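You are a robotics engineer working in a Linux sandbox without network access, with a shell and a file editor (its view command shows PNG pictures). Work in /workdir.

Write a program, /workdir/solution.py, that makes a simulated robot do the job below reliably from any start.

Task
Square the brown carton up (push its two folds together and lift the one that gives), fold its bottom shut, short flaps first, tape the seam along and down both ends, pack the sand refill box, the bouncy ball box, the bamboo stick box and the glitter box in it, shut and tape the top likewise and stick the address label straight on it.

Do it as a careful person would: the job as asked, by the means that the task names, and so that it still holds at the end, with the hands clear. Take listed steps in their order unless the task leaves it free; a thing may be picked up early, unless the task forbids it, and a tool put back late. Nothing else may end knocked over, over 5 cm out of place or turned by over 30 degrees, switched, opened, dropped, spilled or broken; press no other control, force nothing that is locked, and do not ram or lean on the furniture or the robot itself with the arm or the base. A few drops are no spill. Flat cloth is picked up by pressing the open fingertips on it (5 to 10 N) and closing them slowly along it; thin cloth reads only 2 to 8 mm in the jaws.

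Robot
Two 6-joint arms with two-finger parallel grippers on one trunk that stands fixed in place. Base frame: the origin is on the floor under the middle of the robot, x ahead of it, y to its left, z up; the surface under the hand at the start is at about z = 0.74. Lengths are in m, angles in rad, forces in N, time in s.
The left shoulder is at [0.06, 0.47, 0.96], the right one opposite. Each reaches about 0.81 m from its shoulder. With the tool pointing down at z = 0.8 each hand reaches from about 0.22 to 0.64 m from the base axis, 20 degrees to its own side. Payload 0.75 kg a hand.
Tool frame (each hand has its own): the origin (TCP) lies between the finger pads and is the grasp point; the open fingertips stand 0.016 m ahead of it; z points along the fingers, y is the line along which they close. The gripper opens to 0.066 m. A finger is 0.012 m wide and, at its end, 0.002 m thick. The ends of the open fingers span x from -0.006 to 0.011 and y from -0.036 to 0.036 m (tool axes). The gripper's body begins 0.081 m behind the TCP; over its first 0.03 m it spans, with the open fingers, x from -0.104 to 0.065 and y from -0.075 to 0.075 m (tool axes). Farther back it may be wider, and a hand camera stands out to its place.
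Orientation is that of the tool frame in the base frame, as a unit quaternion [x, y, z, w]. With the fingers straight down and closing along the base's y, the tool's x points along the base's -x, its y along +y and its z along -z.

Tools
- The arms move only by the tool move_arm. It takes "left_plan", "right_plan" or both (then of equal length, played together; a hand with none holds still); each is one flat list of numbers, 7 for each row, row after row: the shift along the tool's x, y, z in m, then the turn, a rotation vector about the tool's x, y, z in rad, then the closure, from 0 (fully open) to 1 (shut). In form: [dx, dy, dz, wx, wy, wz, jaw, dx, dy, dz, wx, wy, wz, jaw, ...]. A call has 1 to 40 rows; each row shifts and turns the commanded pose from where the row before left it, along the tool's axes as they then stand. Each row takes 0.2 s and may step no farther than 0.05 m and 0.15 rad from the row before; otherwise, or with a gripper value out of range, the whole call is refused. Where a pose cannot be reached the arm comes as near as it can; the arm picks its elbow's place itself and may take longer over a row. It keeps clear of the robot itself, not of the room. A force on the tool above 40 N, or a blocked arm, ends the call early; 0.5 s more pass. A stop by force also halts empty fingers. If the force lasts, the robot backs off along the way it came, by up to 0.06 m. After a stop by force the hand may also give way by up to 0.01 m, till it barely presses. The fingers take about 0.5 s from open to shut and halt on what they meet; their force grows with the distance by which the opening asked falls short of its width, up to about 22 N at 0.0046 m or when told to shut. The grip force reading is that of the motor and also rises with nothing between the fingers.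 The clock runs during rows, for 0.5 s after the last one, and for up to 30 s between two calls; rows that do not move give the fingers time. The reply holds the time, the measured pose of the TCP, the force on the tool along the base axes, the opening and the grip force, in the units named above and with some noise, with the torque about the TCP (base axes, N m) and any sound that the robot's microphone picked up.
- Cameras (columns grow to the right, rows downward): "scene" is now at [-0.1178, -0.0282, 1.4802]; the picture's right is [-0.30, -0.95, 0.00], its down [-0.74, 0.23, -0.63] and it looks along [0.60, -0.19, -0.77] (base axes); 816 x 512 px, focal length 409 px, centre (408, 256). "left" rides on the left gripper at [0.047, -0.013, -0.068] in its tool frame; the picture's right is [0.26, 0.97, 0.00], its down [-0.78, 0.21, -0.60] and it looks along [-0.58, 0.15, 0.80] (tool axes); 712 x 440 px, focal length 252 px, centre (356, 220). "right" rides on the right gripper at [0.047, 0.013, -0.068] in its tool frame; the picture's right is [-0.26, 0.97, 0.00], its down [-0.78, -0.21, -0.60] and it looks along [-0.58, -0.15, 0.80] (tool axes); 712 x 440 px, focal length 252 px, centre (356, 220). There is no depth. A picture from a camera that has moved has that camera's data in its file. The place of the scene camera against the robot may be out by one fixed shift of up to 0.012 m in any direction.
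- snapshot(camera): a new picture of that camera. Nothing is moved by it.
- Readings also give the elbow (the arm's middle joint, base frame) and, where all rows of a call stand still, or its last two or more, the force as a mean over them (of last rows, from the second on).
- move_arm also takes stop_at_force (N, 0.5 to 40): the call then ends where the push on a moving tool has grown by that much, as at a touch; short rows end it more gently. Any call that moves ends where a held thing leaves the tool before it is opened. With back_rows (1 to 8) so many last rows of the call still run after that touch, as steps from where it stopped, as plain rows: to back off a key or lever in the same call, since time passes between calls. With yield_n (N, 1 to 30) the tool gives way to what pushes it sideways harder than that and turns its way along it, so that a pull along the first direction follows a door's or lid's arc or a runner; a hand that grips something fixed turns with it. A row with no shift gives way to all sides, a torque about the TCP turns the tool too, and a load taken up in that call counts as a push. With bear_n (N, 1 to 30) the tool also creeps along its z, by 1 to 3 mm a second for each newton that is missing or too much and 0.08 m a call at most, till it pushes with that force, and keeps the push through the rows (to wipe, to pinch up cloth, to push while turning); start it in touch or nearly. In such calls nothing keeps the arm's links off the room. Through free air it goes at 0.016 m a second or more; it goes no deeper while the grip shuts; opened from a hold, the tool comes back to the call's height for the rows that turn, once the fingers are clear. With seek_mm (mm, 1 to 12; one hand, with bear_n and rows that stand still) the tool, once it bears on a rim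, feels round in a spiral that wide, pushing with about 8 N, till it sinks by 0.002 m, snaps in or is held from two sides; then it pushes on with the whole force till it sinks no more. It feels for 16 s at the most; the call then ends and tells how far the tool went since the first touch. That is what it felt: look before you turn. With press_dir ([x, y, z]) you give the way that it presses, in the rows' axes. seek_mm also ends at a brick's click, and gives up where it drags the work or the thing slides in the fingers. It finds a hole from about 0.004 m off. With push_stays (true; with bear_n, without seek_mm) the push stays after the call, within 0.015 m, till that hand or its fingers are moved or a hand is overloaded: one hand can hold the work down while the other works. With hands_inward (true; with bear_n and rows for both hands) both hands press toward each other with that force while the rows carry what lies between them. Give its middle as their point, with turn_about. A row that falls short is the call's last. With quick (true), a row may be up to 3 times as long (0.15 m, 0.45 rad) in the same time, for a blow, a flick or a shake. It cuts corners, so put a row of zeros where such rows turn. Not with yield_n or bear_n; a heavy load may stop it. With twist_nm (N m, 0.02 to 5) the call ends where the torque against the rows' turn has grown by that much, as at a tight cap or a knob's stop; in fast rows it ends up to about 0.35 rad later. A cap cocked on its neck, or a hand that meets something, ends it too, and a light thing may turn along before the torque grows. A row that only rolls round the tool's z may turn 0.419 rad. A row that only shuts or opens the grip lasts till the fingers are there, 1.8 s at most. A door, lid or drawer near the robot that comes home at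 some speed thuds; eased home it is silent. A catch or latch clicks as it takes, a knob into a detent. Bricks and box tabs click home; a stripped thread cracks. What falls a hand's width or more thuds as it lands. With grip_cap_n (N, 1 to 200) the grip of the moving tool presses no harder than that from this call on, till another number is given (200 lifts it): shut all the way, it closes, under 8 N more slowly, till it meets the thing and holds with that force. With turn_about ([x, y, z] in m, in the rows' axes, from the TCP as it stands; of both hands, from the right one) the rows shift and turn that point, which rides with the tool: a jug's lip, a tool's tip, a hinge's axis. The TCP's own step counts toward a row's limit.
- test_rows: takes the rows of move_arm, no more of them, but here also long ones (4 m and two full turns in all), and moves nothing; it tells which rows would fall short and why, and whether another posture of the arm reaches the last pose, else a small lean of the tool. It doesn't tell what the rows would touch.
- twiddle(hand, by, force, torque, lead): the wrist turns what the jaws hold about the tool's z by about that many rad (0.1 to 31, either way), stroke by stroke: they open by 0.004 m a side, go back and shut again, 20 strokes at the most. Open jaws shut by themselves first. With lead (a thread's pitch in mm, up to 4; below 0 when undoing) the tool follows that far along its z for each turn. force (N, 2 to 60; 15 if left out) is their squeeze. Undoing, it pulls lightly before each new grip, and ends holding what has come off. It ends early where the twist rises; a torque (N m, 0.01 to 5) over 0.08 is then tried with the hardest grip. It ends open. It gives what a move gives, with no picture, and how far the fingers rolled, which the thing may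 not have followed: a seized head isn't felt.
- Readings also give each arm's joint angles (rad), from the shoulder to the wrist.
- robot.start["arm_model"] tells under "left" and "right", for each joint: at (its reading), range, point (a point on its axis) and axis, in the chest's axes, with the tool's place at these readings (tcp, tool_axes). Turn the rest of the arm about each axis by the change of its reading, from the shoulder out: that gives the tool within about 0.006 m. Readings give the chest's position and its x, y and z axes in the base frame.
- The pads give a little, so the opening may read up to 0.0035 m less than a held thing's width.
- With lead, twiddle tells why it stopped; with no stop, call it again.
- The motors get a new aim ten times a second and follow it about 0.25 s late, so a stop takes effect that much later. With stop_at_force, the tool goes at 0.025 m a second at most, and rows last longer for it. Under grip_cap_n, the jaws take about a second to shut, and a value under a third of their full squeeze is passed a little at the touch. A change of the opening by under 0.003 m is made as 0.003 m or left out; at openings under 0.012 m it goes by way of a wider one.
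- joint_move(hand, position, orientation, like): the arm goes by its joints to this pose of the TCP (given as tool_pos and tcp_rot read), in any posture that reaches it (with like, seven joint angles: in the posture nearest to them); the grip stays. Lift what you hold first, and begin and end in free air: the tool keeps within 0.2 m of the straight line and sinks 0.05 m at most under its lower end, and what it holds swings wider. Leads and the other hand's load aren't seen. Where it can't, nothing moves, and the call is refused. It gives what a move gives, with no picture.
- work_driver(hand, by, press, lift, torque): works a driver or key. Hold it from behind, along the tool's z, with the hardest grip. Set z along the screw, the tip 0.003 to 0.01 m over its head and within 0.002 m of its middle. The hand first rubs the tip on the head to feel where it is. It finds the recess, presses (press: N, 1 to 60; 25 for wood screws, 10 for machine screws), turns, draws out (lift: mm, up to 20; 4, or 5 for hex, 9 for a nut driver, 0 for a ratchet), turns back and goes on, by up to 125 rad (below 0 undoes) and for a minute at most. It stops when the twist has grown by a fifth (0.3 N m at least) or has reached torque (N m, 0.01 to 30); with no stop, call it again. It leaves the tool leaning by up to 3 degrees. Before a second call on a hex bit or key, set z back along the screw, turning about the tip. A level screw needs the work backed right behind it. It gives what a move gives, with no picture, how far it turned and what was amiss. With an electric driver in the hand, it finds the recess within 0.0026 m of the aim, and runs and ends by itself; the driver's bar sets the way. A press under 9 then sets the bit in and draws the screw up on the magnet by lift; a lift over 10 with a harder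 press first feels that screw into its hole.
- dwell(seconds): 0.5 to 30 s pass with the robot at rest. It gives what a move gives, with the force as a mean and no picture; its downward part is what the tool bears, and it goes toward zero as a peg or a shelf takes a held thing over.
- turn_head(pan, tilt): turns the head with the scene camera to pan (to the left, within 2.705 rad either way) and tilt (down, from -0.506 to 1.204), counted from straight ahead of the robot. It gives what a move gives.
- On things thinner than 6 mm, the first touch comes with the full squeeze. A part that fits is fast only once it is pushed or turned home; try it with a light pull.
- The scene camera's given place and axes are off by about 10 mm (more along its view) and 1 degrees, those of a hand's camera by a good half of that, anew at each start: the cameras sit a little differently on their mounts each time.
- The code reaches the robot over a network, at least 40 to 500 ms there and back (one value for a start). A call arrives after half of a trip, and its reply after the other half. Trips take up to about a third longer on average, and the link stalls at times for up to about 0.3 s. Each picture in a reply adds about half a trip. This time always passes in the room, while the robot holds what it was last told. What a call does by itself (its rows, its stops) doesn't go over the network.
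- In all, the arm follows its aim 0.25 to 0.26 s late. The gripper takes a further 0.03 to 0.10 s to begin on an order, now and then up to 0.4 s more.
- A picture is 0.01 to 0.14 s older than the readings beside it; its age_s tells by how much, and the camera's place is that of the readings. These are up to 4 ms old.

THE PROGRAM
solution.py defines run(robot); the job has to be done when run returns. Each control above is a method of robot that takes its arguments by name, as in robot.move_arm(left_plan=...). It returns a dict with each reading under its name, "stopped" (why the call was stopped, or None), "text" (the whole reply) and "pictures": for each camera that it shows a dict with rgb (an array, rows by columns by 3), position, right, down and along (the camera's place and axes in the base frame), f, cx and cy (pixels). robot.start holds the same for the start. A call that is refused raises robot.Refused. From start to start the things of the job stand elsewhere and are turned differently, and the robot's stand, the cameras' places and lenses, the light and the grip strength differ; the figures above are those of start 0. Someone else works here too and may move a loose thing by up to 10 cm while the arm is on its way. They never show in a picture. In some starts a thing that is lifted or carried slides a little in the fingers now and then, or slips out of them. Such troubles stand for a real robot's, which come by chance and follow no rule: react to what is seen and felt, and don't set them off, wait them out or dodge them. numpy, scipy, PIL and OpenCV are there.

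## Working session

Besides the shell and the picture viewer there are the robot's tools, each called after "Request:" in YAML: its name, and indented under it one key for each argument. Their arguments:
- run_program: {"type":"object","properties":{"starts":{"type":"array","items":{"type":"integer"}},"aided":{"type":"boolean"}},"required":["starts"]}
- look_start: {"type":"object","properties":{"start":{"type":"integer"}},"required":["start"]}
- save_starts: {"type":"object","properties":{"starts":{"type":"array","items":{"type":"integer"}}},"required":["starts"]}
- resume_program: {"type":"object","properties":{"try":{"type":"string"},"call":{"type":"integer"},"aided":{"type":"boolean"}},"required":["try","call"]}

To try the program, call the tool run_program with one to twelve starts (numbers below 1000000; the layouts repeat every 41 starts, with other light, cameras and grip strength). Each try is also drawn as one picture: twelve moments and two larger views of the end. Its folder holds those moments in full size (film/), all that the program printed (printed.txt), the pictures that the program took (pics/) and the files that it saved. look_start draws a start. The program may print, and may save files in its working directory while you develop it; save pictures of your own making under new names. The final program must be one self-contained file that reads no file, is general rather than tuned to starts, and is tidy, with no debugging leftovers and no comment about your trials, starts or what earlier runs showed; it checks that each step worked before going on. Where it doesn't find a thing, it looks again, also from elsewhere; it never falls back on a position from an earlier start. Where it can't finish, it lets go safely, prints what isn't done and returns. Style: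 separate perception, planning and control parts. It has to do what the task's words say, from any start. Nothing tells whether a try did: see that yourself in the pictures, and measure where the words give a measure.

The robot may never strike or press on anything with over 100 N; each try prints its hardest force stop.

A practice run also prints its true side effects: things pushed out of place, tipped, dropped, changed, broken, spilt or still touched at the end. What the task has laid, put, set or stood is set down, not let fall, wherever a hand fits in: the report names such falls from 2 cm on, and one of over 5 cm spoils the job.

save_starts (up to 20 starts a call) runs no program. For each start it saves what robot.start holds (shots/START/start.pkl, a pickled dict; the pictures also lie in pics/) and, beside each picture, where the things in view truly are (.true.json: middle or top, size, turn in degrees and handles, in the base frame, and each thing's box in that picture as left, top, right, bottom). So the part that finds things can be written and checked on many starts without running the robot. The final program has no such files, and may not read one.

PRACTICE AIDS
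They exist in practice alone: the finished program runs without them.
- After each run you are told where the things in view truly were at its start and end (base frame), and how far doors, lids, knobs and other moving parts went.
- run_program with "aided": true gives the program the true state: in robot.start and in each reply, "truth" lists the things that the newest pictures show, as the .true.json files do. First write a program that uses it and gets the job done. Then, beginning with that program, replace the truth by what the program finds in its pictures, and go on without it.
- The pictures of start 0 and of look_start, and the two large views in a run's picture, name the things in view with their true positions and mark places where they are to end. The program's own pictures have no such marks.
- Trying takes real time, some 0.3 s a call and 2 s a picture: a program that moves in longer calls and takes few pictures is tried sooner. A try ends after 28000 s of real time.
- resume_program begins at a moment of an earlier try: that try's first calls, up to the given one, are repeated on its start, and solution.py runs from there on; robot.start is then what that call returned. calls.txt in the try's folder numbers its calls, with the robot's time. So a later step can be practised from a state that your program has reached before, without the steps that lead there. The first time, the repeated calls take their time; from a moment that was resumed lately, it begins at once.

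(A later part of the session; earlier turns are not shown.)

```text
truly, at the start (base frame, m): brown carton middle [0.329, -0.227, 0.742], turned -55.0 degrees; sand refill box middle [0.32, 0.073, 0.758], turned -125.0 degrees; brown carton inside top [0.293, -0.253, 0.813], turned -55.0 degrees; bouncy ball box middle [0.451, 0.081, 0.757], turned -140.0 degrees; bamboo stick box middle [0.3, -0.03, 0.755], turned -71.0 degrees; glitter box middle [0.447, -0.044, 0.756], turned -130.0 degrees; address label middle [0.592, 0.014, 0.815], turned -67.0 degrees; brown carton back bottom flap middle [0.34, -0.392, 0.751], turned to 0.0 degrees (shut 90.0, open 0.0); brown carton back wall middle [0.41, -0.342, 0.751], turned to 178.0 degrees (shut 90.0, open 0.0); brown carton front bottom flap middle [0.259, -0.277, 0.742], turned to 0.0 degrees (shut 90.0, open 0.0); brown carton back top flap middle [0.481, -0.292, 0.751], turned to 0.0 degrees (shut 90.0, open 0.0); brown carton left bottom flap middle [0.245, -0.251, 0.748], turned to 0.0 degrees (shut 90.0, open 0.0); brown carton left wall middle [0.312, -0.203, 0.748], turned to 2.0 degrees (shut 90.0, open 0.0); brown carton front top flap middle [0.4, -0.178, 0.742], turned to 0.0 degrees (shut 90.0, open 0.0); brown carton left top flap middle [0.379, -0.155, 0.748], turned to 0.0 degrees (shut 90.0, open 0.0); red tape gun middle [0.418, -0.59, 0.769], turned 16.0 degrees
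truly, at the end (base frame, m): address label middle [0.366, -0.074, 0.845], turned 170.0 degrees; brown carton right top flap middle [0.404, -0.21, 0.839], turned to 89.8 degrees (shut 90.0, open 0.0); brown carton back top flap middle [0.338, -0.176, 0.843], turned to 90.2 degrees (shut 90.0, open 0.0); brown carton right wall middle [0.424, -0.24, 0.792], turned to 89.3 degrees (shut 90.0, open 0.0); brown carton back wall middle [0.308, -0.196, 0.792], turned to 90.7 degrees (shut 90.0, open 0.0); brown carton front top flap middle [0.397, -0.134, 0.843], turned to 90.2 degrees (shut 90.0, open 0.0); red tape gun middle [0.414, -0.588, 0.769], turned 16.0 degrees; brown carton left top flap middle [0.331, -0.1, 0.839], turned to 89.8 degrees (shut 90.0, open 0.0); brown carton left wall middle [0.31, -0.071, 0.792], turned to 89.3 degrees (shut 90.0, open 0.0)
truly, parts that move: brown carton back bottom flap turns from 90 (shut) to 0 (open) degrees: 0 at the start, -2.1 to 90.4 on the way, 90 at the end; brown carton back wall turns from 90 (shut) to 0 (open) degrees: 178 at the start, 45 to 178 on the way, 90.7 at the end; brown carton front bottom flap turns from 90 (shut) to 0 (open) degrees: 0 at the start, -3.3 to 90.3 on the way, 90 at the end; brown carton back top flap turns from 90 (shut) to 0 (open) degrees: 0 at the start, -37.4 to 90.3 on the way, 90.2 at the end; brown carton left bottom flap turns from 90 (shut) to 0 (open) degrees: 0 at the start, 0 to 124.4 on the way, 89.7 at the end; brown carton left wall turns from 90 (shut) to 0 (open) degrees: 2 at the start, 2 to 135 on the way, 89.3 at the end; brown carton front top flap turns from 90 (shut) to 0 (open) degrees: 0 at the start, -53.7 to 90.4 on the way, 90.2 at the end; brown carton left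 top flap turns from 90 (shut) to 0 (open) degrees: 0 at the start, -0.1 to 104.7 on the way, 89.8 at the end
Stopped, because there is no place at which the hands can work on the carton. Not done: stick the label on, take the hands away.

start 125: the program ran to its end; ended at 943 s after 573 calls; force stops 0; side effects: none; picture: runs/082_start125/film.png
truly, at the start (base frame, m): brown carton middle [0.412, -0.104, 0.742], turned -88.0 degrees; sand refill box middle [0.318, 0.062, 0.758], turned -174.0 degrees; brown carton inside top [0.367, -0.106, 0.813], turned -88.0 degrees; bouncy ball box middle [0.434, 0.172, 0.757], turned -14.0 degrees; bamboo stick box middle [0.302, 0.164, 0.755], turned -118.0 degrees; glitter box middle [0.577, -0.014, 0.756], turned 128.0 degrees; address label middle [0.59, 0.136, 0.815], turned -58.0 degrees; brown carton back wall middle [0.418, -0.244, 0.751], turned to 178.0 degrees (shut 90.0, open 0.0); brown carton left wall middle [0.41, -0.074, 0.748], turned to 2.0 degrees (shut 90.0, open 0.0); brown carton front bottom flap middle [0.325, -0.108, 0.742], turned to 0.0 degrees (shut 90.0, open 0.0); brown carton back bottom flap middle [0.331, -0.248, 0.751], turned to 0.0 degrees (shut 90.0, open 0.0); brown carton left bottom flap middle [0.328, -0.078, 0.748], turned to 0.0 degrees (shut 90.0, open 0.0); brown carton front top flap middle [0.498, -0.101, 0.742], turned to 0.0 degrees (shut 90.0, open 0.0); brown carton left top flap middle [0.493, -0.071, 0.748], turned to 0.0 degrees (shut 90.0, open 0.0); brown carton back top flap middle [0.504, -0.24, 0.751], turned to 0.0 degrees (shut 90.0, open 0.0); label feeder middle [0.612, 0.15, 0.777], turned -58.0 degrees
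truly, at the end (base frame, m): address label middle [0.362, -0.118, 0.845], turned -141.0 degrees; brown carton right top flap middle [0.402, -0.173, 0.839], turned to 90.0 degrees (shut 90.0, open 0.0); red tape gun middle [0.437, -0.432, 0.769], turned 21.0 degrees; brown carton back top flap middle [0.335, -0.145, 0.843], turned to 90.2 degrees (shut 90.0, open 0.0); brown carton back wall middle [0.307, -0.167, 0.792], turned to 91.6 degrees (shut 90.0, open 0.0); brown carton right wall middle [0.425, -0.201, 0.792], turned to 88.4 degrees (shut 90.0, open 0.0); brown carton front top flap middle [0.39, -0.097, 0.843], turned to 90.3 degrees (shut 90.0, open 0.0); brown carton left top flap middle [0.322, -0.068, 0.839], turned to 90.0 degrees (shut 90.0, open 0.0); brown carton left wall middle [0.299, -0.041, 0.792], turned to 88.4 degrees (shut 90.0, open 0.0)
truly, parts that move: brown carton back wall turns from 90 (shut) to 0 (open) degrees: 178 at the start, 45 to 178 on the way, 91.6 at the end; brown carton left wall turns from 90 (shut) to 0 (open) degrees: 2 at the start, 2 to 135 on the way, 88.4 at the end; brown carton front bottom flap turns from 90 (shut) to 0 (open) degrees: 0 at the start, -3.5 to 90.3 on the way, 90 at the end; brown carton back bottom flap turns from 90 (shut) to 0 (open) degrees: 0 at the start, 0 to 90.4 on the way, 90 at the end; brown carton left bottom flap turns from 90 (shut) to 0 (open) degrees: 0 at the start, 0 to 124.8 on the way, 89.7 at the end; brown carton front top flap turns from 90 (shut) to 0 (open) degrees: 0 at the start, -54.3 to 90.4 on the way, 90.3 at the end; brown carton left top flap turns from 90 (shut) to 0 (open) degrees: 0 at the start, 0 to 108.3 on the way, 90 at the end; brown carton back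 top flap turns from 90 (shut) to 0 (open) degrees: 0 at the start, -38.2 to 90.3 on the way, 90.2 at the end
The carton is packed, taped and labelled.

start 170: the program ran to its end; ended at 1106 s after 526 calls; force stops 0; side effects: none; picture: runs/082_start170/film.png
truly, at the start (base frame, m): brown carton middle [0.508, -0.162, 0.742], turned -88.0 degrees; sand refill box middle [0.405, 0.146, 0.758], turned -143.0 degrees; brown carton inside top [0.463, -0.163, 0.813], turned -88.0 degrees; bouncy ball box middle [0.545, 0.09, 0.757], turned -88.0 degrees; bamboo stick box middle [0.374, -0.023, 0.755], turned -46.0 degrees; glitter box middle [0.51, 0.006, 0.756], turned -175.0 degrees; address label middle [0.641, 0.109, 0.815], turned -92.0 degrees; brown carton left bottom flap middle [0.425, -0.134, 0.748], turned to 0.0 degrees (shut 90.0, open 0.0); brown carton front bottom flap middle [0.422, -0.164, 0.742], turned to 0.0 degrees (shut 90.0, open 0.0); brown carton back bottom flap middle [0.425, -0.304, 0.751], turned to 0.0 degrees (shut 90.0, open 0.0); brown carton left wall middle [0.507, -0.132, 0.748], turned to 2.0 degrees (shut 90.0, open 0.0); brown carton back wall middle [0.512, -0.302, 0.751], turned to 178.0 degrees (shut 90.0, open 0.0); label feeder middle [0.667, 0.108, 0.777], turned -92.0 degrees; brown carton left top flap middle [0.59, -0.13, 0.748], turned to 0.0 degrees (shut 90.0, open 0.0); brown carton front top flap middle [0.594, -0.16, 0.742], turned to 0.0 degrees (shut 90.0, open 0.0); brown carton back top flap middle [0.598, -0.3, 0.751], turned to 0.0 degrees (shut 90.0, open 0.0)
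truly, at the end (base frame, m): address label middle [0.385, -0.116, 0.845], turned -142.0 degrees; brown carton right top flap middle [0.426, -0.17, 0.839], turned to 89.9 degrees (shut 90.0, open 0.0); brown carton back top flap middle [0.36, -0.139, 0.843], turned to 90.2 degrees (shut 90.0, open 0.0); brown carton back wall middle [0.331, -0.16, 0.792], turned to 91.7 degrees (shut 90.0, open 0.0); brown carton right wall middle [0.448, -0.199, 0.792], turned to 88.3 degrees (shut 90.0, open 0.0); red tape gun middle [0.517, -0.472, 0.769], turned 21.0 degrees; brown carton front top flap middle [0.416, -0.093, 0.843], turned to 90.3 degrees (shut 90.0, open 0.0); brown carton left top flap middle [0.35, -0.062, 0.839], turned to 89.9 degrees (shut 90.0, open 0.0); brown carton left wall middle [0.328, -0.034, 0.792], turned to 88.3 degrees (shut 90.0, open 0.0)
truly, parts that move: brown carton left bottom flap turns from 90 (shut) to 0 (open) degrees: 0 at the start, 0 to 122.3 on the way, 89.7 at the end; brown carton front bottom flap turns from 90 (shut) to 0 (open) degrees: 0 at the start, -2.5 to 90.3 on the way, 90 at the end; brown carton back bottom flap turns from 90 (shut) to 0 (open) degrees: 0 at the start, -0.2 to 90.4 on the way, 90 at the end; brown carton left wall turns from 90 (shut) to 0 (open) degrees: 2 at the start, 2 to 135 on the way, 88.3 at the end; brown carton back wall turns from 90 (shut) to 0 (open) degrees: 178 at the start, 45 to 178 on the way, 91.7 at the end; brown carton left top flap turns from 90 (shut) to 0 (open) degrees: 0 at the start, 0 to 106.3 on the way, 89.9 at the end; brown carton front top flap turns from 90 (shut) to 0 (open) degrees: 0 at the start, -53.2 to 90.4 on the way, 90.3 at the end; brown carton back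 top flap turns from 90 (shut) to 0 (open) degrees: 0 at the start, -42.2 to 90.3 on the way, 90.2 at the end
The carton is packed, taped and labelled.

start 215: the program ran to its end; ended at 1053 s after 599 calls; force stops 0; side effects: none; picture: runs/082_start215/film.png
truly, at the start (base frame, m): sand refill box middle [0.327, 0.162, 0.758], turned 3.0 degrees; brown carton inside top [0.448, -0.141, 0.813], turned -107.0 degrees; bouncy ball box middle [0.437, 0.146, 0.757], turned 90.0 degrees; bamboo stick box middle [0.381, 0.035, 0.755], turned 144.0 degrees; glitter box middle [0.542, 0.095, 0.756], turned 154.0 degrees; address label middle [0.647, 0.15, 0.815], turned -75.0 degrees; brown carton back bottom flap middle [0.366, -0.263, 0.751], turned to 0.0 degrees (shut 90.0, open 0.0); brown carton front bottom flap middle [0.408, -0.129, 0.742], turned to 0.0 degrees (shut 90.0, open 0.0); brown carton left bottom flap middle [0.42, -0.101, 0.748], turned to 0.0 degrees (shut 90.0, open 0.0); brown carton back wall middle [0.449, -0.288, 0.751], turned to 178.0 degrees (shut 90.0, open 0.0); brown carton left wall middle [0.499, -0.126, 0.748], turned to 2.0 degrees (shut 90.0, open 0.0); brown carton left top flap middle [0.578, -0.15, 0.748], turned to 0.0 degrees (shut 90.0, open 0.0); brown carton back top flap middle [0.532, -0.314, 0.751], turned to 0.0 degrees (shut 90.0, open 0.0); brown carton front top flap middle [0.573, -0.18, 0.742], turned to 0.0 degrees (shut 90.0, open 0.0)
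truly, at the end (base frame, m): address label middle [0.365, -0.111, 0.845], turned -140.0 degrees; brown carton right top flap middle [0.409, -0.172, 0.839], turned to 90.0 degrees (shut 90.0, open 0.0); brown carton back top flap middle [0.342, -0.143, 0.843], turned to 90.3 degrees (shut 90.0, open 0.0); brown carton back wall middle [0.314, -0.165, 0.792], turned to 91.8 degrees (shut 90.0, open 0.0); brown carton right wall middle [0.432, -0.2, 0.792], turned to 88.2 degrees (shut 90.0, open 0.0); brown carton front top flap middle [0.397, -0.095, 0.843], turned to 90.3 degrees (shut 90.0, open 0.0); red tape gun middle [0.531, -0.479, 0.769], turned 12.0 degrees; brown carton left top flap middle [0.33, -0.066, 0.839], turned to 90.0 degrees (shut 90.0, open 0.0); brown carton left wall middle [0.307, -0.039, 0.792], turned to 88.2 degrees (shut 90.0, open 0.0)
truly, parts that move: brown carton back bottom flap turns from 90 (shut) to 0 (open) degrees: 0 at the start, -0.5 to 90.4 on the way, 90 at the end; brown carton front bottom flap turns from 90 (shut) to 0 (open) degrees: 0 at the start, -2.7 to 90.4 on the way, 90 at the end; brown carton left bottom flap turns from 90 (shut) to 0 (open) degrees: 0 at the start, 0 to 123.1 on the way, 89.7 at the end; brown carton back wall turns from 90 (shut) to 0 (open) degrees: 178 at the start, 45 to 178 on the way, 91.8 at the end; brown carton left wall turns from 90 (shut) to 0 (open) degrees: 2 at the start, 2 to 135 on the way, 88.2 at the end; brown carton left top flap turns from 90 (shut) to 0 (open) degrees: 0 at the start, -0.2 to 106.5 on the way, 90 at the end; brown carton back top flap turns from 90 (shut) to 0 (open) degrees: 0 at the start, -41.2 to 90.3 on the way, 90.3 at the end; brown carton front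 top flap turns from 90 (shut) to 0 (open) degrees: 0 at the start, -52.7 to 90.4 on the way, 90.3 at the end
The carton is packed, taped and labelled.

start 260: the program ran to its end; ended at 949 s after 531 calls; force stops 0; side effects: none; picture: runs/082_start260/film.png
truly, at the start (base frame, m): brown carton middle [0.353, -0.107, 0.742], turned -98.0 degrees; sand refill box middle [0.307, 0.156, 0.758], turned -108.0 degrees; brown carton inside top [0.309, -0.1, 0.813], turned -98.0 degrees; bouncy ball box middle [0.43, 0.166, 0.757], turned 121.0 degrees; bamboo stick box middle [0.294, 0.075, 0.755], turned -98.0 degrees; glitter box middle [0.437, 0.062, 0.756], turned -132.0 degrees; address label middle [0.544, 0.108, 0.815], turned -89.0 degrees; brown carton left wall middle [0.357, -0.077, 0.748], turned to 2.0 degrees (shut 90.0, open 0.0); brown carton left bottom flap middle [0.276, -0.065, 0.748], turned to 0.0 degrees (shut 90.0, open 0.0); brown carton front bottom flap middle [0.267, -0.094, 0.742], turned to 0.0 degrees (shut 90.0, open 0.0); brown carton left top flap middle [0.439, -0.089, 0.748], turned to 0.0 degrees (shut 90.0, open 0.0); brown carton front top flap middle [0.438, -0.119, 0.742], turned to 0.0 degrees (shut 90.0, open 0.0); brown carton back wall middle [0.332, -0.245, 0.751], turned to 178.0 degrees (shut 90.0, open 0.0); brown carton back bottom flap middle [0.247, -0.232, 0.751], turned to 0.0 degrees (shut 90.0, open 0.0); brown carton back top flap middle [0.417, -0.258, 0.751], turned to 0.0 degrees (shut 90.0, open 0.0); label feeder middle [0.57, 0.108, 0.777], turned -89.0 degrees
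truly, at the end (base frame, m): brown carton middle [0.417, -0.075, 0.792], turned -51.0 degrees; address label middle [0.36, -0.12, 0.845], turned -142.0 degrees; brown carton right top flap middle [0.403, -0.173, 0.839], turned to 90.0 degrees (shut 90.0, open 0.0); brown carton back top flap middle [0.335, -0.145, 0.843], turned to 90.2 degrees (shut 90.0, open 0.0); brown carton back wall middle [0.307, -0.168, 0.792], turned to 91.6 degrees (shut 90.0, open 0.0); brown carton right wall middle [0.426, -0.201, 0.792], turned to 88.4 degrees (shut 90.0, open 0.0); red tape gun middle [0.467, -0.514, 0.769], turned 6.0 degrees; brown carton front top flap middle [0.389, -0.097, 0.843], turned to 90.3 degrees (shut 90.0, open 0.0); brown carton left top flap middle [0.321, -0.069, 0.839], turned to 90.0 degrees (shut 90.0, open 0.0); brown carton left wall middle [0.298, -0.042, 0.792], turned to 88.4 degrees (shut 90.0, open 0.0)
truly, parts that move: brown carton left wall turns from 90 (shut) to 0 (open) degrees: 2 at the start, 2 to 135 on the way, 88.4 at the end; brown carton left bottom flap turns from 90 (shut) to 0 (open) degrees: 0 at the start, 0 to 125.1 on the way, 89.7 at the end; brown carton front bottom flap turns from 90 (shut) to 0 (open) degrees: 0 at the start, -2.7 to 90.3 on the way, 89.9 at the end; brown carton left top flap turns from 90 (shut) to 0 (open) degrees: 0 at the start, -0.2 to 109.1 on the way, 90 at the end; brown carton front top flap turns from 90 (shut) to 0 (open) degrees: 0 at the start, -53.6 to 90.4 on the way, 90.3 at the end; brown carton back wall turns from 90 (shut) to 0 (open) degrees: 178 at the start, 45 to 178 on the way, 91.6 at the end; brown carton back bottom flap turns from 90 (shut) to 0 (open) degrees: 0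 at the start, -0.3 to 90.4 on the way, 90 at the end; brown carton back top flap turns from 90 (shut) to 0 (open) degrees: 0 at the start, -41.4 to 90.3 on the way, 90.2 at the end
The carton is packed, taped and labelled.

start 305: the program ran to its end; ended at 1001 s after 535 calls; force stops 0; side effects: none; picture: runs/082_start305/film.png
truly, at the start (base frame, m): sand refill box middle [0.326, 0.202, 0.758], turned -110.0 degrees; brown carton inside top [0.363, -0.135, 0.813], turned -87.0 degrees; bouncy ball box middle [0.464, 0.196, 0.757], turned -100.0 degrees; bamboo stick box middle [0.398, 0.12, 0.755], turned 80.0 degrees; glitter box middle [0.525, 0.101, 0.756], turned 96.0 degrees; address label middle [0.634, 0.125, 0.815], turned -69.0 degrees; brown carton left bottom flap middle [0.324, -0.107, 0.748], turned to 0.0 degrees (shut 90.0, open 0.0); brown carton front bottom flap middle [0.322, -0.137, 0.742], turned to 0.0 degrees (shut 90.0, open 0.0); brown carton left wall middle [0.406, -0.103, 0.748], turned to 2.0 degrees (shut 90.0, open 0.0); brown carton back bottom flap middle [0.329, -0.277, 0.751], turned to 0.0 degrees (shut 90.0, open 0.0); brown carton back wall middle [0.415, -0.273, 0.751], turned to 178.0 degrees (shut 90.0, open 0.0); brown carton left top flap middle [0.489, -0.098, 0.748], turned to 0.0 degrees (shut 90.0, open 0.0); brown carton front top flap middle [0.494, -0.128, 0.742], turned to 0.0 degrees (shut 90.0, open 0.0); brown carton back top flap middle [0.501, -0.268, 0.751], turned to 0.0 degrees (shut 90.0, open 0.0)
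truly, at the end (base frame, m): address label middle [0.367, -0.121, 0.845], turned -142.0 degrees; brown carton right top flap middle [0.407, -0.175, 0.839], turned to 90.0 degrees (shut 90.0, open 0.0); brown carton back top flap middle [0.339, -0.147, 0.843], turned to 90.2 degrees (shut 90.0, open 0.0); brown carton back wall middle [0.311, -0.169, 0.792], turned to 91.4 degrees (shut 90.0, open 0.0); brown carton right wall middle [0.43, -0.203, 0.792], turned to 88.6 degrees (shut 90.0, open 0.0); red tape gun middle [0.5, -0.484, 0.769], turned 21.0 degrees; brown carton front top flap middle [0.394, -0.099, 0.843], turned to 90.3 degrees (shut 90.0, open 0.0); brown carton left top flap middle [0.326, -0.071, 0.839], turned to 90.0 degrees (shut 90.0, open 0.0); brown carton left wall middle [0.303, -0.043, 0.792], turned to 88.6 degrees (shut 90.0, open 0.0)
truly, parts that move: brown carton left bottom flap turns from 90 (shut) to 0 (open) degrees: 0 at the start, 0 to 124.2 on the way, 89.7 at the end; brown carton front bottom flap turns from 90 (shut) to 0 (open) degrees: 0 at the start, -2.7 to 90.3 on the way, 90 at the end; brown carton left wall turns from 90 (shut) to 0 (open) degrees: 2 at the start, 2 to 135 on the way, 88.6 at the end; brown carton back bottom flap turns from 90 (shut) to 0 (open) degrees: 0 at the start, -1.5 to 90.4 on the way, 90 at the end; brown carton back wall turns from 90 (shut) to 0 (open) degrees: 178 at the start, 45 to 178 on the way, 91.4 at the end; brown carton left top flap turns from 90 (shut) to 0 (open) degrees: 0 at the start, 0 to 107.2 on the way, 90 at the end; brown carton front top flap turns from 90 (shut) to 0 (open) degrees: 0 at the start, -53.3 to 90.4 on the way, 90.3 at the end; brown carton back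 top flap turns from 90 (shut) to 0 (open) degrees: 0 at the start, -44.2 to 90.3 on the way, 90.2 at the end
The carton is packed, taped and labelled.

start 350: the program ran to its end; ended at 911 s after 565 calls; force stops 0; side effects: none; picture: runs/082_start350/film.png
truly, at the start (base frame, m): brown carton middle [0.378, -0.146, 0.742], turned -97.0 degrees; sand refill box middle [0.311, 0.119, 0.758], turned 157.0 degrees; brown carton inside top [0.334, -0.141, 0.813], turned -97.0 degrees; bouncy ball box middle [0.418, 0.136, 0.757], turned -129.0 degrees; bamboo stick box middle [0.311, 0.025, 0.755], turned 85.0 degrees; glitter box middle [0.41, 0.037, 0.756], turned -89.0 degrees; address label middle [0.53, 0.062, 0.815], turned -91.0 degrees; brown carton back top flap middle [0.448, -0.295, 0.751], turned to 0.0 degrees (shut 90.0, open 0.0); brown carton back wall middle [0.362, -0.285, 0.751], turned to 178.0 degrees (shut 90.0, open 0.0); carton leaflet middle [0.699, -0.233, 0.873], turned -91.0 degrees; brown carton front top flap middle [0.464, -0.156, 0.742], turned to 0.0 degrees (shut 90.0, open 0.0); brown carton left top flap middle [0.464, -0.126, 0.748], turned to 0.0 degrees (shut 90.0, open 0.0); brown carton back bottom flap middle [0.276, -0.275, 0.751], turned to 0.0 degrees (shut 90.0, open 0.0); label feeder middle [0.556, 0.062, 0.777], turned -91.0 degrees; brown carton left bottom flap middle [0.3, -0.107, 0.748], turned to 0.0 degrees (shut 90.0, open 0.0); brown carton left wall middle [0.382, -0.116, 0.748], turned to 2.0 degrees (shut 90.0, open 0.0)
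truly, at the end (base frame, m): address label middle [0.355, -0.104, 0.845], turned -144.0 degrees; brown carton right top flap middle [0.39, -0.162, 0.839], turned to 90.0 degrees (shut 90.0, open 0.0); brown carton back top flap middle [0.325, -0.13, 0.843], turned to 90.2 degrees (shut 90.0, open 0.0); brown carton right wall middle [0.412, -0.19, 0.792], turned to 87.9 degrees (shut 90.0, open 0.0); brown carton back wall middle [0.296, -0.151, 0.792], turned to 92.1 degrees (shut 90.0, open 0.0); brown carton front top flap middle [0.381, -0.084, 0.843], turned to 90.3 degrees (shut 90.0, open 0.0); red tape gun middle [0.521, -0.521, 0.769], turned 15.0 degrees; brown carton left top flap middle [0.316, -0.053, 0.839], turned to 90.0 degrees (shut 90.0, open 0.0); brown carton left wall middle [0.294, -0.024, 0.792], turned to 87.9 degrees (shut 90.0, open 0.0); carton leaflet middle [0.699, -0.233, 0.873], turned -91.0 degrees
truly, parts that move: brown carton back top flap turns from 90 (shut) to 0 (open) degrees: 0 at the start, -45 to 90.3 on the way, 90.2 at the end; brown carton back wall turns from 90 (shut) to 0 (open) degrees: 178 at the start, 45 to 178 on the way, 92.1 at the end; brown carton front top flap turns from 90 (shut) to 0 (open) degrees: 0 at the start, -53.2 to 90.4 on the way, 90.3 at the end; brown carton left top flap turns from 90 (shut) to 0 (open) degrees: 0 at the start, 0 to 110.2 on the way, 90 at the end; brown carton back bottom flap turns from 90 (shut) to 0 (open) degrees: 0 at the start, 0 to 90.4 on the way, 90 at the end; brown carton left bottom flap turns from 90 (shut) to 0 (open) degrees: 0 at the start, 0 to 123.3 on the way, 89.7 at the end; brown carton left wall turns from 90 (shut) to 0 (open) degrees: 2 at the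 start, 2 to 135 on the way, 87.9 at the end; brown carton front bottom flap turns from 90 (shut) to 0 (open) degrees: 0 at the start, -2.9 to 90.3 on the way, 90 at the end
The carton is packed, taped and labelled.

start 395: the program ran to its end; ended at 1098 s after 568 calls; force stops 0; side effects: none; picture: runs/082_start395/film.png
truly, at the start (base frame, m): brown carton middle [0.502, -0.087, 0.742], turned -102.0 degrees; sand refill box middle [0.392, 0.208, 0.758], turned 58.0 degrees; brown carton inside top [0.458, -0.078, 0.813], turned -102.0 degrees; bouncy ball box middle [0.544, 0.187, 0.757], turned -145.0 degrees; bamboo stick box middle [0.411, 0.083, 0.755], turned -82.0 degrees; glitter box middle [0.533, 0.074, 0.756], turned 92.0 degrees; address label middle [0.658, 0.168, 0.815], turned -99.0 degrees; brown carton back bottom flap middle [0.388, -0.207, 0.751], turned to 0.0 degrees (shut 90.0, open 0.0); brown carton front bottom flap middle [0.417, -0.07, 0.742], turned to 0.0 degrees (shut 90.0, open 0.0); brown carton left bottom flap middle [0.427, -0.041, 0.748], turned to 0.0 degrees (shut 90.0, open 0.0); brown carton back wall middle [0.473, -0.224, 0.751], turned to 178.0 degrees (shut 90.0, open 0.0); brown carton left wall middle [0.508, -0.058, 0.748], turned to 2.0 degrees (shut 90.0, open 0.0); brown carton back top flap middle [0.557, -0.242, 0.751], turned to 0.0 degrees (shut 90.0, open 0.0); brown carton front top flap middle [0.586, -0.105, 0.742], turned to 0.0 degrees (shut 90.0, open 0.0); brown carton left top flap middle [0.588, -0.075, 0.748], turned to 0.0 degrees (shut 90.0, open 0.0); label feeder middle [0.684, 0.164, 0.777], turned -99.0 degrees
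truly, at the end (base frame, m): address label middle [0.382, -0.101, 0.845], turned -140.0 degrees; brown carton back top flap middle [0.36, -0.125, 0.843], turned to 90.2 degrees (shut 90.0, open 0.0); brown carton back wall middle [0.332, -0.148, 0.792], turned to 91.0 degrees (shut 90.0, open 0.0); brown carton right wall middle [0.452, -0.179, 0.792], turned to 89.0 degrees (shut 90.0, open 0.0); red tape gun middle [0.52, -0.461, 0.769], turned -22.0 degrees; brown carton front top flap middle [0.413, -0.077, 0.843], turned to 90.3 degrees (shut 90.0, open 0.0); brown carton left top flap middle [0.344, -0.05, 0.839], turned to 89.9 degrees (shut 90.0, open 0.0); brown carton left wall middle [0.321, -0.023, 0.792], turned to 89.0 degrees (shut 90.0, open 0.0)
truly, parts that move: brown carton back bottom flap turns from 90 (shut) to 0 (open) degrees: 0 at the start, 0 to 90.4 on the way, 89.9 at the end; brown carton front bottom flap turns from 90 (shut) to 0 (open) degrees: 0 at the start, -2.7 to 90.3 on the way, 89.9 at the end; brown carton left bottom flap turns from 90 (shut) to 0 (open) degrees: 0 at the start, 0 to 113.4 on the way, 89.7 at the end; brown carton back wall turns from 90 (shut) to 0 (open) degrees: 178 at the start, 45 to 178 on the way, 91 at the end; brown carton left wall turns from 90 (shut) to 0 (open) degrees: 2 at the start, 2 to 135 on the way, 89 at the end; brown carton back top flap turns from 90 (shut) to 0 (open) degrees: 0 at the start, -41.5 to 90.3 on the way, 90.2 at the end; brown carton front top flap turns from 90 (shut) to 0 (open) degrees: 0 at the start, -53 to 90.4 on the way, 90.3 at the end; brown carton left top flap turns from 90 (shut) to 0 (open) degrees: 0 at the start, 0 to 106.1 on the way, 89.9 at the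 end
The carton is packed, taped and labelled.

start 440: the program ran to its end; ended at 899 s after 538 calls; force stops 0; side effects: none; picture: runs/082_start440/film.png
truly, at the start (base frame, m): brown carton middle [0.397, -0.095, 0.742], turned -97.0 degrees; sand refill box middle [0.31, 0.197, 0.758], turned -85.0 degrees; brown carton inside top [0.352, -0.09, 0.813], turned -97.0 degrees; bouncy ball box middle [0.537, 0.187, 0.757], turned -30.0 degrees; bamboo stick box middle [0.38, 0.089, 0.755], turned -173.0 degrees; glitter box middle [0.52, 0.06, 0.756], turned -145.0 degrees; address label middle [0.648, 0.138, 0.815], turned -77.0 degrees; brown carton front bottom flap middle [0.311, -0.085, 0.742], turned to 0.0 degrees (shut 90.0, open 0.0); brown carton left bottom flap middle [0.318, -0.056, 0.748], turned to 0.0 degrees (shut 90.0, open 0.0); brown carton back bottom flap middle [0.295, -0.224, 0.751], turned to 0.0 degrees (shut 90.0, open 0.0); brown carton left wall middle [0.4, -0.065, 0.748], turned to 2.0 degrees (shut 90.0, open 0.0); brown carton back wall middle [0.381, -0.234, 0.751], turned to 178.0 degrees (shut 90.0, open 0.0); brown carton left top flap middle [0.482, -0.075, 0.748], turned to 0.0 degrees (shut 90.0, open 0.0); brown carton front top flap middle [0.483, -0.105, 0.742], turned to 0.0 degrees (shut 90.0, open 0.0); brown carton back top flap middle [0.466, -0.244, 0.751], turned to 0.0 degrees (shut 90.0, open 0.0); red tape gun middle [0.471, -0.477, 0.769], turned 24.0 degrees
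truly, at the end (base frame, m): address label middle [0.373, -0.118, 0.845], turned -142.0 degrees; brown carton right top flap middle [0.414, -0.171, 0.839], turned to 90.0 degrees (shut 90.0, open 0.0); brown carton back top flap middle [0.346, -0.142, 0.843], turned to 90.2 degrees (shut 90.0, open 0.0); brown carton back wall middle [0.318, -0.165, 0.792], turned to 90.8 degrees (shut 90.0, open 0.0); brown carton right wall middle [0.437, -0.198, 0.792], turned to 89.2 degrees (shut 90.0, open 0.0); red tape gun middle [0.473, -0.474, 0.769], turned 25.0 degrees; brown carton front top flap middle [0.401, -0.096, 0.843], turned to 90.3 degrees (shut 90.0, open 0.0); brown carton left top flap middle [0.332, -0.067, 0.839], turned to 90.0 degrees (shut 90.0, open 0.0); brown carton left wall middle [0.31, -0.039, 0.792], turned to 89.2 degrees (shut 90.0, open 0.0)
truly, parts that move: brown carton front bottom flap turns from 90 (shut) to 0 (open) degrees: 0 at the start, -3.4 to 90.3 on the way, 90 at the end; brown carton left bottom flap turns from 90 (shut) to 0 (open) degrees: 0 at the start, 0 to 124.6 on the way, 89.7 at the end; brown carton back bottom flap turns from 90 (shut) to 0 (open) degrees: 0 at the start, -1.4 to 90.4 on the way, 90 at the end; brown carton left wall turns from 90 (shut) to 0 (open) degrees: 2 at the start, 2 to 135 on the way, 89.2 at the end; brown carton back wall turns from 90 (shut) to 0 (open) degrees: 178 at the start, 45 to 178 on the way, 90.8 at the end; brown carton left top flap turns from 90 (shut) to 0 (open) degrees: 0 at the start, 0 to 109.1 on the way, 90 at the end; brown carton front top flap turns from 90 (shut) to 0 (open) degrees: 0 at the start, -53.8 to 90.4 on the way, 90.3 at the end; brown carton back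 top flap turns from 90 (shut) to 0 (open) degrees: 0 at the start, -43.9 to 90.3 on the way, 90.2 at the end
The carton is packed, taped and labelled.
```

```bash
cd /workdir; cp solution.py sol_082.py; cp -r src src_82; for n in 72 80; do ls runs/082_start$n/pics | grep png | tail -48 | tr '\n' ' '; echo; tail -95 runs/082_start$n/calls.txt | awk '{printf "%s:%s%s ", $1,$2,substr($4,1,1)}'; echo; done; sed -n 305,345p src/job.py
```

```text
475_right.png 478_scene.png 479_right.png 489_scene.png 490_left.png 491_right.png 492_scene.png 529_scene.png 530_left.png 537_scene.png 538_right.png 540_scene.png 541_left.png 549_scene.png 550_left.png 551_right.png 552_scene.png 570_scene.png 571_scene.png 577_scene.png 578_scene.png 579_scene.png 582_scene.png 583_left.png 584_right.png 585_scene.png 603_scene.png 604_scene.png 610_scene.png 611_scene.png 612_scene.png 615_scene.png 616_left.png 617_right.png 618_scene.png 635_scene.png 636_scene.png 642_scene.png 643_scene.png 644_scene.png 647_scene.png 648_left.png 649_right.png 650_scene.png 667_scene.png 668_scene.png 674_scene.png 675_scene.png 
549:913.8m 550:916.5m 551:916.6s 552:916.8s 553:917.0s 554:917.3s 555:918.4m 556:919.3m 557:920.1m 558:925.0m 559:926.3m 560:930.8m 561:932.0m 562:935.0m 563:936.1m 564:937.0m 565:944.6m 566:945.7m 567:954.4m 568:961.0m 569:962.0m 570:966.7m 571:966.8s 572:967.1s 573:968.4m 574:969.7m 575:970.9m 576:972.4m 577:973.6m 578:973.7s 579:974.0s 580:974.3s 581:979.7m 582:982.3m 583:982.5s 584:982.8s 585:983.0s 586:983.3s 587:984.2m 588:985.1m 589:985.9m 590:990.9m 591:992.1m 592:996.5m 593:997.7m 594:1000.8m 595:1001.8m 596:1002.7m 597:1010.3m 598:1011.3m 599:1020.0m 600:1026.6m 601:1027.6m 602:1032.5m 603:1032.7s 604:1033.0s 605:1034.3m 606:1035.6m 607:1036.9m 608:1038.3m 609:1039.6m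 610:1039.7s 611:1040.0s 612:1040.2s 613:1045.6m 614:1048.3m 615:1048.4s 616:1048.6s 617:1048.8s 618:1049.1s 619:1050.1m 620:1050.9m 621:1051.7m 622:1056.6m 623:1057.8m 624:1062.3m 625:1063.5m 626:1066.5m 627:1067.6m 628:1068.5m 629:1076.2m 630:1077.2m 631:1085.9m 632:1092.5m 633:1093.6m 634:1098.2m 635:1098.3s 636:1098.6s 637:1100.0m 638:1101.3m 639:1102.6m 640:1104.0m 641:1105.3m 642:1105.5s 643:1105.8s 
486_scene.png 487_left.png 488_right.png 495_scene.png 496_left.png 497_right.png 502_scene.png 503_left.png 504_right.png 520_scene.png 521_left.png 522_right.png 525_scene.png 526_right.png 537_scene.png 538_left.png 539_right.png 540_scene.png 577_scene.png 578_left.png 585_scene.png 586_right.png 588_scene.png 589_left.png 590_right.png 598_scene.png 599_left.png 600_right.png 602_scene.png 603_left.png 614_scene.png 615_left.png 616_right.png 617_scene.png 634_scene.png 635_scene.png 636_right.png 642_scene.png 643_scene.png 644_scene.png 650_scene.png 651_scene.png 652_scene.png 658_scene.png 659_scene.png 660_scene.png 666_scene.png 667_scene.png 
544:913.1m 545:917.3m 546:918.7m 547:919.9m 548:919.9s 549:920.1s 550:926.5m 551:932.1m 552:935.1m 553:939.3m 554:940.9m 555:941.9m 556:942.0s 557:942.1s 558:950.1m 559:950.2s 560:950.3s 561:950.5s 562:951.4m 563:952.2m 564:953.0m 565:954.6m 566:956.2m 567:957.6m 568:958.5m 569:958.6s 570:958.7s 571:958.9s 572:964.6m 573:964.7s 574:964.9s 575:965.8m 576:966.5m 577:967.3m 578:968.9m 579:970.1m 580:973.9m 581:975.7m 582:977.1j 583:979.1m 584:981.5m 585:981.5s 586:981.7s 587:981.8s 588:982.1s 589:983.0m 590:984.0m 591:984.7m 592:989.5m 593:990.7m 594:995.1m 595:996.3m 596:999.7m 597:1000.7m 598:1001.5m 599:1009.1m 600:1010.1m 601:1018.7m 602:1025.3m 603:1026.3m 604:1029.9m 605:1030.0s 606:1030.2s 607:1030.3s 608:1032.4m 609:1033.8m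 610:1035.0m 611:1036.4m 612:1037.6m 613:1037.7s 614:1037.9s 615:1038.1s 616:1040.3m 617:1041.7m 618:1042.7m 619:1044.1m 620:1045.3m 621:1045.3s 622:1045.6s 623:1045.8s 624:1048.0m 625:1049.3m 626:1050.3m 627:1051.7m 628:1052.9m 629:1053.0s 630:1053.2s 631:1053.4s 632:1055.7m 633:1057.1m 634:1058.2m 635:1059.5m 636:1061.0m 637:1061.0s 638:1061.2s 
        if room.carton.skew < rad(74):
            raise Trouble("the carton does not come square")

    # carrying the carton

    def carry(self, clamps_for):
        rig = self.rig
        rig.set_jaw("left", JAW_SPAN)
        rig.set_jaw("right", JAW_SPAN)
        planned = {}

        def options_for(carton):
            planned.update(clamps_for(carton))
            return planned

        carton, keys = self.reach_carton(options_for, ("carton", "table"))
        fresh = clamps_for(carton)
        left, right = (fresh[h][[key for key, _ in planned[h]].index(keys[h])][0] for h in HANDS)
        rig.go(left=left.before[1], right=right.before[1])
        rig.settle(*HANDS)
        rig.go(left=left.run[0], right=right.run[0], shift=0.006)
        rig.go(left=left.run[1:], right=right.run[1:], shift=0.03, angle=0.14, persist=True)
        rig.go(left=left.after[0], right=right.after[0], shift=0.008)
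        rig.go(left=left.after[1], right=right.after[1])

    def place_for(self, merit_of, preferred, height, spans=(0.012, 0.02, 4), enough=0.6):
        merit, place = best_place(partial(merit_of, self.room), places_round(preferred, height, spans), enough)
        if merit <= 0:
            raise Trouble("there is no place at which the hands can work on the carton")
        return place

    def set_for(self, merit_of, preferred, least=0.25, **search):
        """Slide the standing carton to a better place, unless the hands can work well where it is."""
        for wanted in (least, 0.1, 0):
            frame = self.room.carton.frame
            if merit_of(self.room, frame) > wanted:
                return
            place = carried_to(frame, self.place_for(merit_of, preferred, frame[2, 3], **search))
            if not near(frame, place, 0.005, 0.025):
                self.carry(partial(sliding, place=place, height=0.02))
                self.room.carton.frame = place
```

View /workdir/runs/082_start80/film.png

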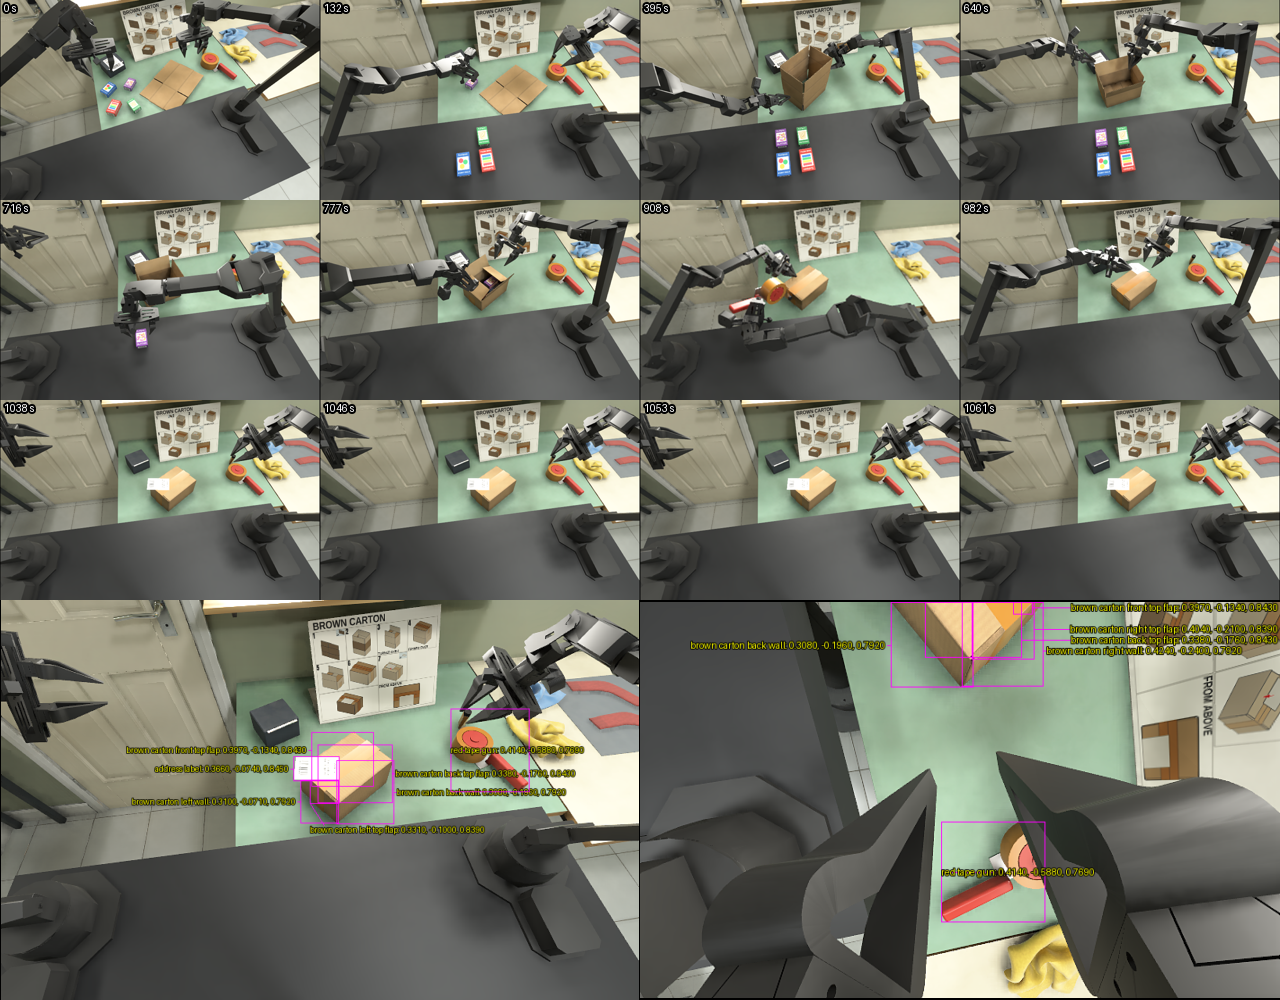

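View /workdir/runs/082_start72/film.png

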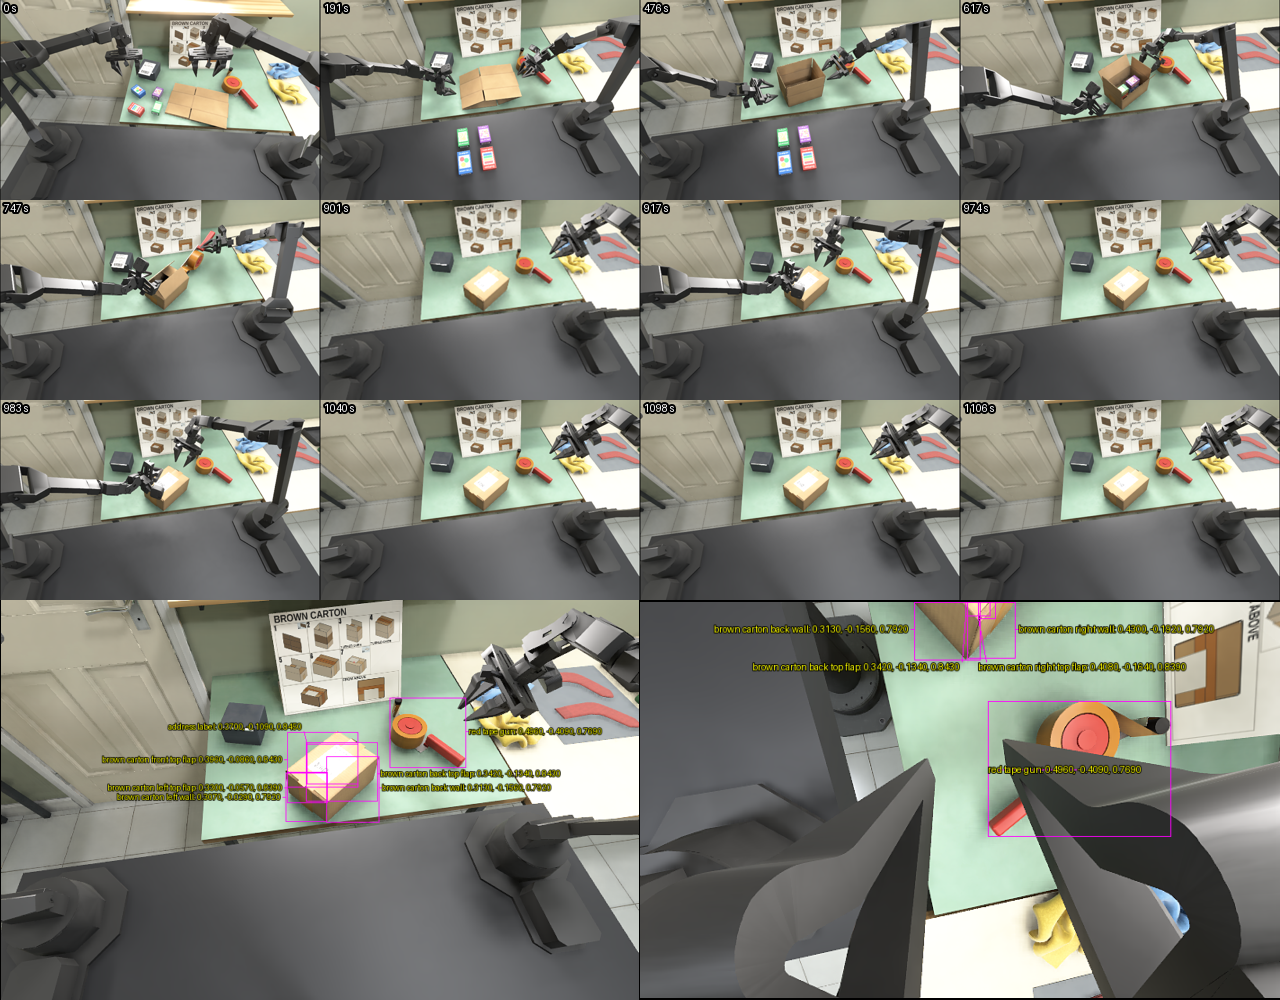

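```bash
cd /workdir; python3 - <<'E'
from PIL import Image
W=Image.new('RGB',(816+712,1536))
fs=['602_scene','603_left','614_scene','615_left','617_scene','616_right']
ims=[Image.open(f'runs/082_start80/pics/{f}.png').convert('RGB') for f in fs]
for i,im in enumerate(ims): W.paste(im,(816*(i%2),512*(i//2)))
W.save('v/a.png')
W=Image.new('RGB',(1600,1200))
for i,n in enumerate((77,79,72,80,125,170,215,260,305,350,395,440)):
    import glob
    f=sorted(glob.glob(f'runs/082_start{n}/pics/*_scene.png'))[-1]
    W.paste(Image.open(f).convert('RGB').crop((325,130,525,330)).resize((400,400),Image.LANCZOS),(400*(i%4),400*(i//4)))
W.save('v/b.png')
E
grep -n "def mask" -A32 src/see.py; grep -n "white" src/*.py | cut -c1-200; grep -n "def followed" -A22 src/see.py; grep -n "def find_label" -A18 src/see.py
```

```text
86:    def mask(self, colour):
87-        """How surely each pixel belongs to a thing of the colour."""
88-        if colour not in self.masks:
89-            if colour == "white":
90-                mask = ramp(0.15 - self.saturation, 0.08) * ramp(self.brightness - 135, 50)
91-            else:
92-                hue, tolerance, least = COLOURS[colour]
93-                mask = ramp(tolerance - np.abs(wrap(self.hue - hue, 360)), 10) * ramp(self.saturation - least, 0.08)
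94-            if colour == "green":
95-                greenness = -self.saturation * np.cos(rad(self.hue))
96-                pale = mask * (greenness < 0.25)
97-                table = (cv2.blur(greenness * pale, (45, 45)) + 0.003) / (cv2.blur(pale, (45, 45)) + 0.02)
98-                mask *= ramp(greenness - table - 0.075, 0.05)
99-            if colour == "table":
100-                mask *= 1 - self.mask("green")
101-            elif colour == "card":
102-                mask = np.maximum(mask, ramp(self.rgb[..., 0] - 250, 6) * ramp(self.saturation - 0.03, 0.04))
103-            elif colour in BOX_COLOURS.values():
104-                mask = np.maximum(mask, 0.8 * self.filled(mask, 25 if colour == "green" else 5))
105-            self.masks[colour] = mask.astype(np.float32)
106-        return self.masks[colour]
107-
108-    @staticmethod
109-    def filled(mask, bridge):
110-        """The patches of a mask, joined over gaps of so many pixels, together with the print that they enclose."""
111-        solid = cv2.morphologyEx((mask > 0.5).astype(np.uint8), cv2.MORPH_OPEN, np.ones((2, 2))) if bridge > 5 else mask > 0.5
112-        closed = cv2.morphologyEx(solid.astype(np.uint8), cv2.MORPH_CLOSE, np.ones((bridge, bridge)))
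113-        hulls = np.zeros_like(closed)
114-        for contour in cv2.findContours(closed, cv2.RETR_EXTERNAL, cv2.CHAIN_APPROX_SIMPLE)[0]:
115-            hull = cv2.convexHull(contour)
116-            if cv2.contourArea(contour) > 0.2 * cv2.contourArea(hull) > 5:
117-                cv2.fillConvexPoly(hulls, hull, 1)
118-        return cv2.erode(hulls, np.ones((3, 3)))
src/see.py:89:            if colour == "white":
src/see.py:332:    return Model(lambda x: level(x[0], x[1], frame[2, 3], wrap(x[2], np.pi)), lambda T: [("white", apply(T, corners))],
src/see.py:345:    return Model(strips, lambda parts: [("white", parts)], [0, 0, 0, 0, 0, 0, 0.35], (0.006, 0.006, 0.003, 0.04, 0.06, 0.15, 0.2))
src/see.py:452:    merit, model = found(views, partial(label_model, pose(LABEL_Z * EZ)), "white", LABEL_Z, yaws_to(180, 20), 6,
539:    def followed(self, name, views, models, find, least=0.4):
540-        """The model that fits best where it was expected; failing that, the thing is searched for afresh."""
541-        model = max((model.fit(views) for model in models), key=lambda m: m.merit(views))
542-        if model.support(views) < self.SURE:
543-            model = max([model] + [m for m in find(views)[1:] if m is not None], key=lambda m: m.merit(views))
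544-        if model.support(views) < least:
545-            raise Trouble(f"the {name} is not in sight")
546-        return model
547-
548-    def carton(self, skews=(), flaps=(), others=(), least=0.4):
549-        """The carton. It may have been opened to one of the skews, have had the listed flaps folded, or be one of the others."""
550-        old = self.room.carton
551-        guesses = [Carton.lying_on(old.ground(), rad(skew)) for skew in skews] or [old, *others]
552-        views, spread = self.views_of(old.frame[:3, 3]), 0.1 if skews else 0.04
553-
554-        def search(views):
555-            places = [shifted(old.frame, (x, y, 0))[:3, 3] for x, y in product(np.linspace(-0.1, 0.1, 5), repeat=2)]
556-            square = [Carton.lying_on(old.ground(), np.pi / 2)] * bool(old.lies() and old.skew > rad(60))
557-            models = [carton_model(guess, spread) for guess in guesses + square]
558-            return [None] + [m.search(views[:1], places, m.x[2] + vec(-0.5, 0, 0.5)).fit(views) for m in models]
559-
560-        model = self.followed("carton", views, [carton_model(guess, spread) for guess in guesses], search, least)
561-        for k in flaps:
451:def find_label(views):
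452-    merit, model = found(views, partial(label_model, pose(LABEL_Z * EZ)), "white", LABEL_Z, yaws_to(180, 20), 6,
453-                         lambda p: p[0] > 0.35 and p[1] > -0.3)
454-    return merit - 0.45, model
455-
456-
457-def find_box(views, name, floors=(TABLE,), tumbled=False, others=()):
458-    """A box on one of the floors, but not within other things; `tumbled` allows for any face being up."""
459-    def possible(z, place):
460-        return (place[0] < 0.187) == (z == STAND) and (len(others) == 0 or clearance(place, np.array(others)) > 0.012)
461-
462-    a, b, c = BOX_SIZES[name]
463-    fits = [found(views, partial(box_model, name, Box(pose((z + size[2] / 2) * EZ), size)), BOX_COLOURS[name], z + 0.02,
464-                  yaws_to(180, 20), within=partial(possible, z))
465-            for z in floors for size in [(a, b, c), (a, c, b), (b, c, a)][:3 if tumbled else 1]]
466-    return max(fits, key=lambda k: k[0])
467-
468-
469-class Eyes:
```

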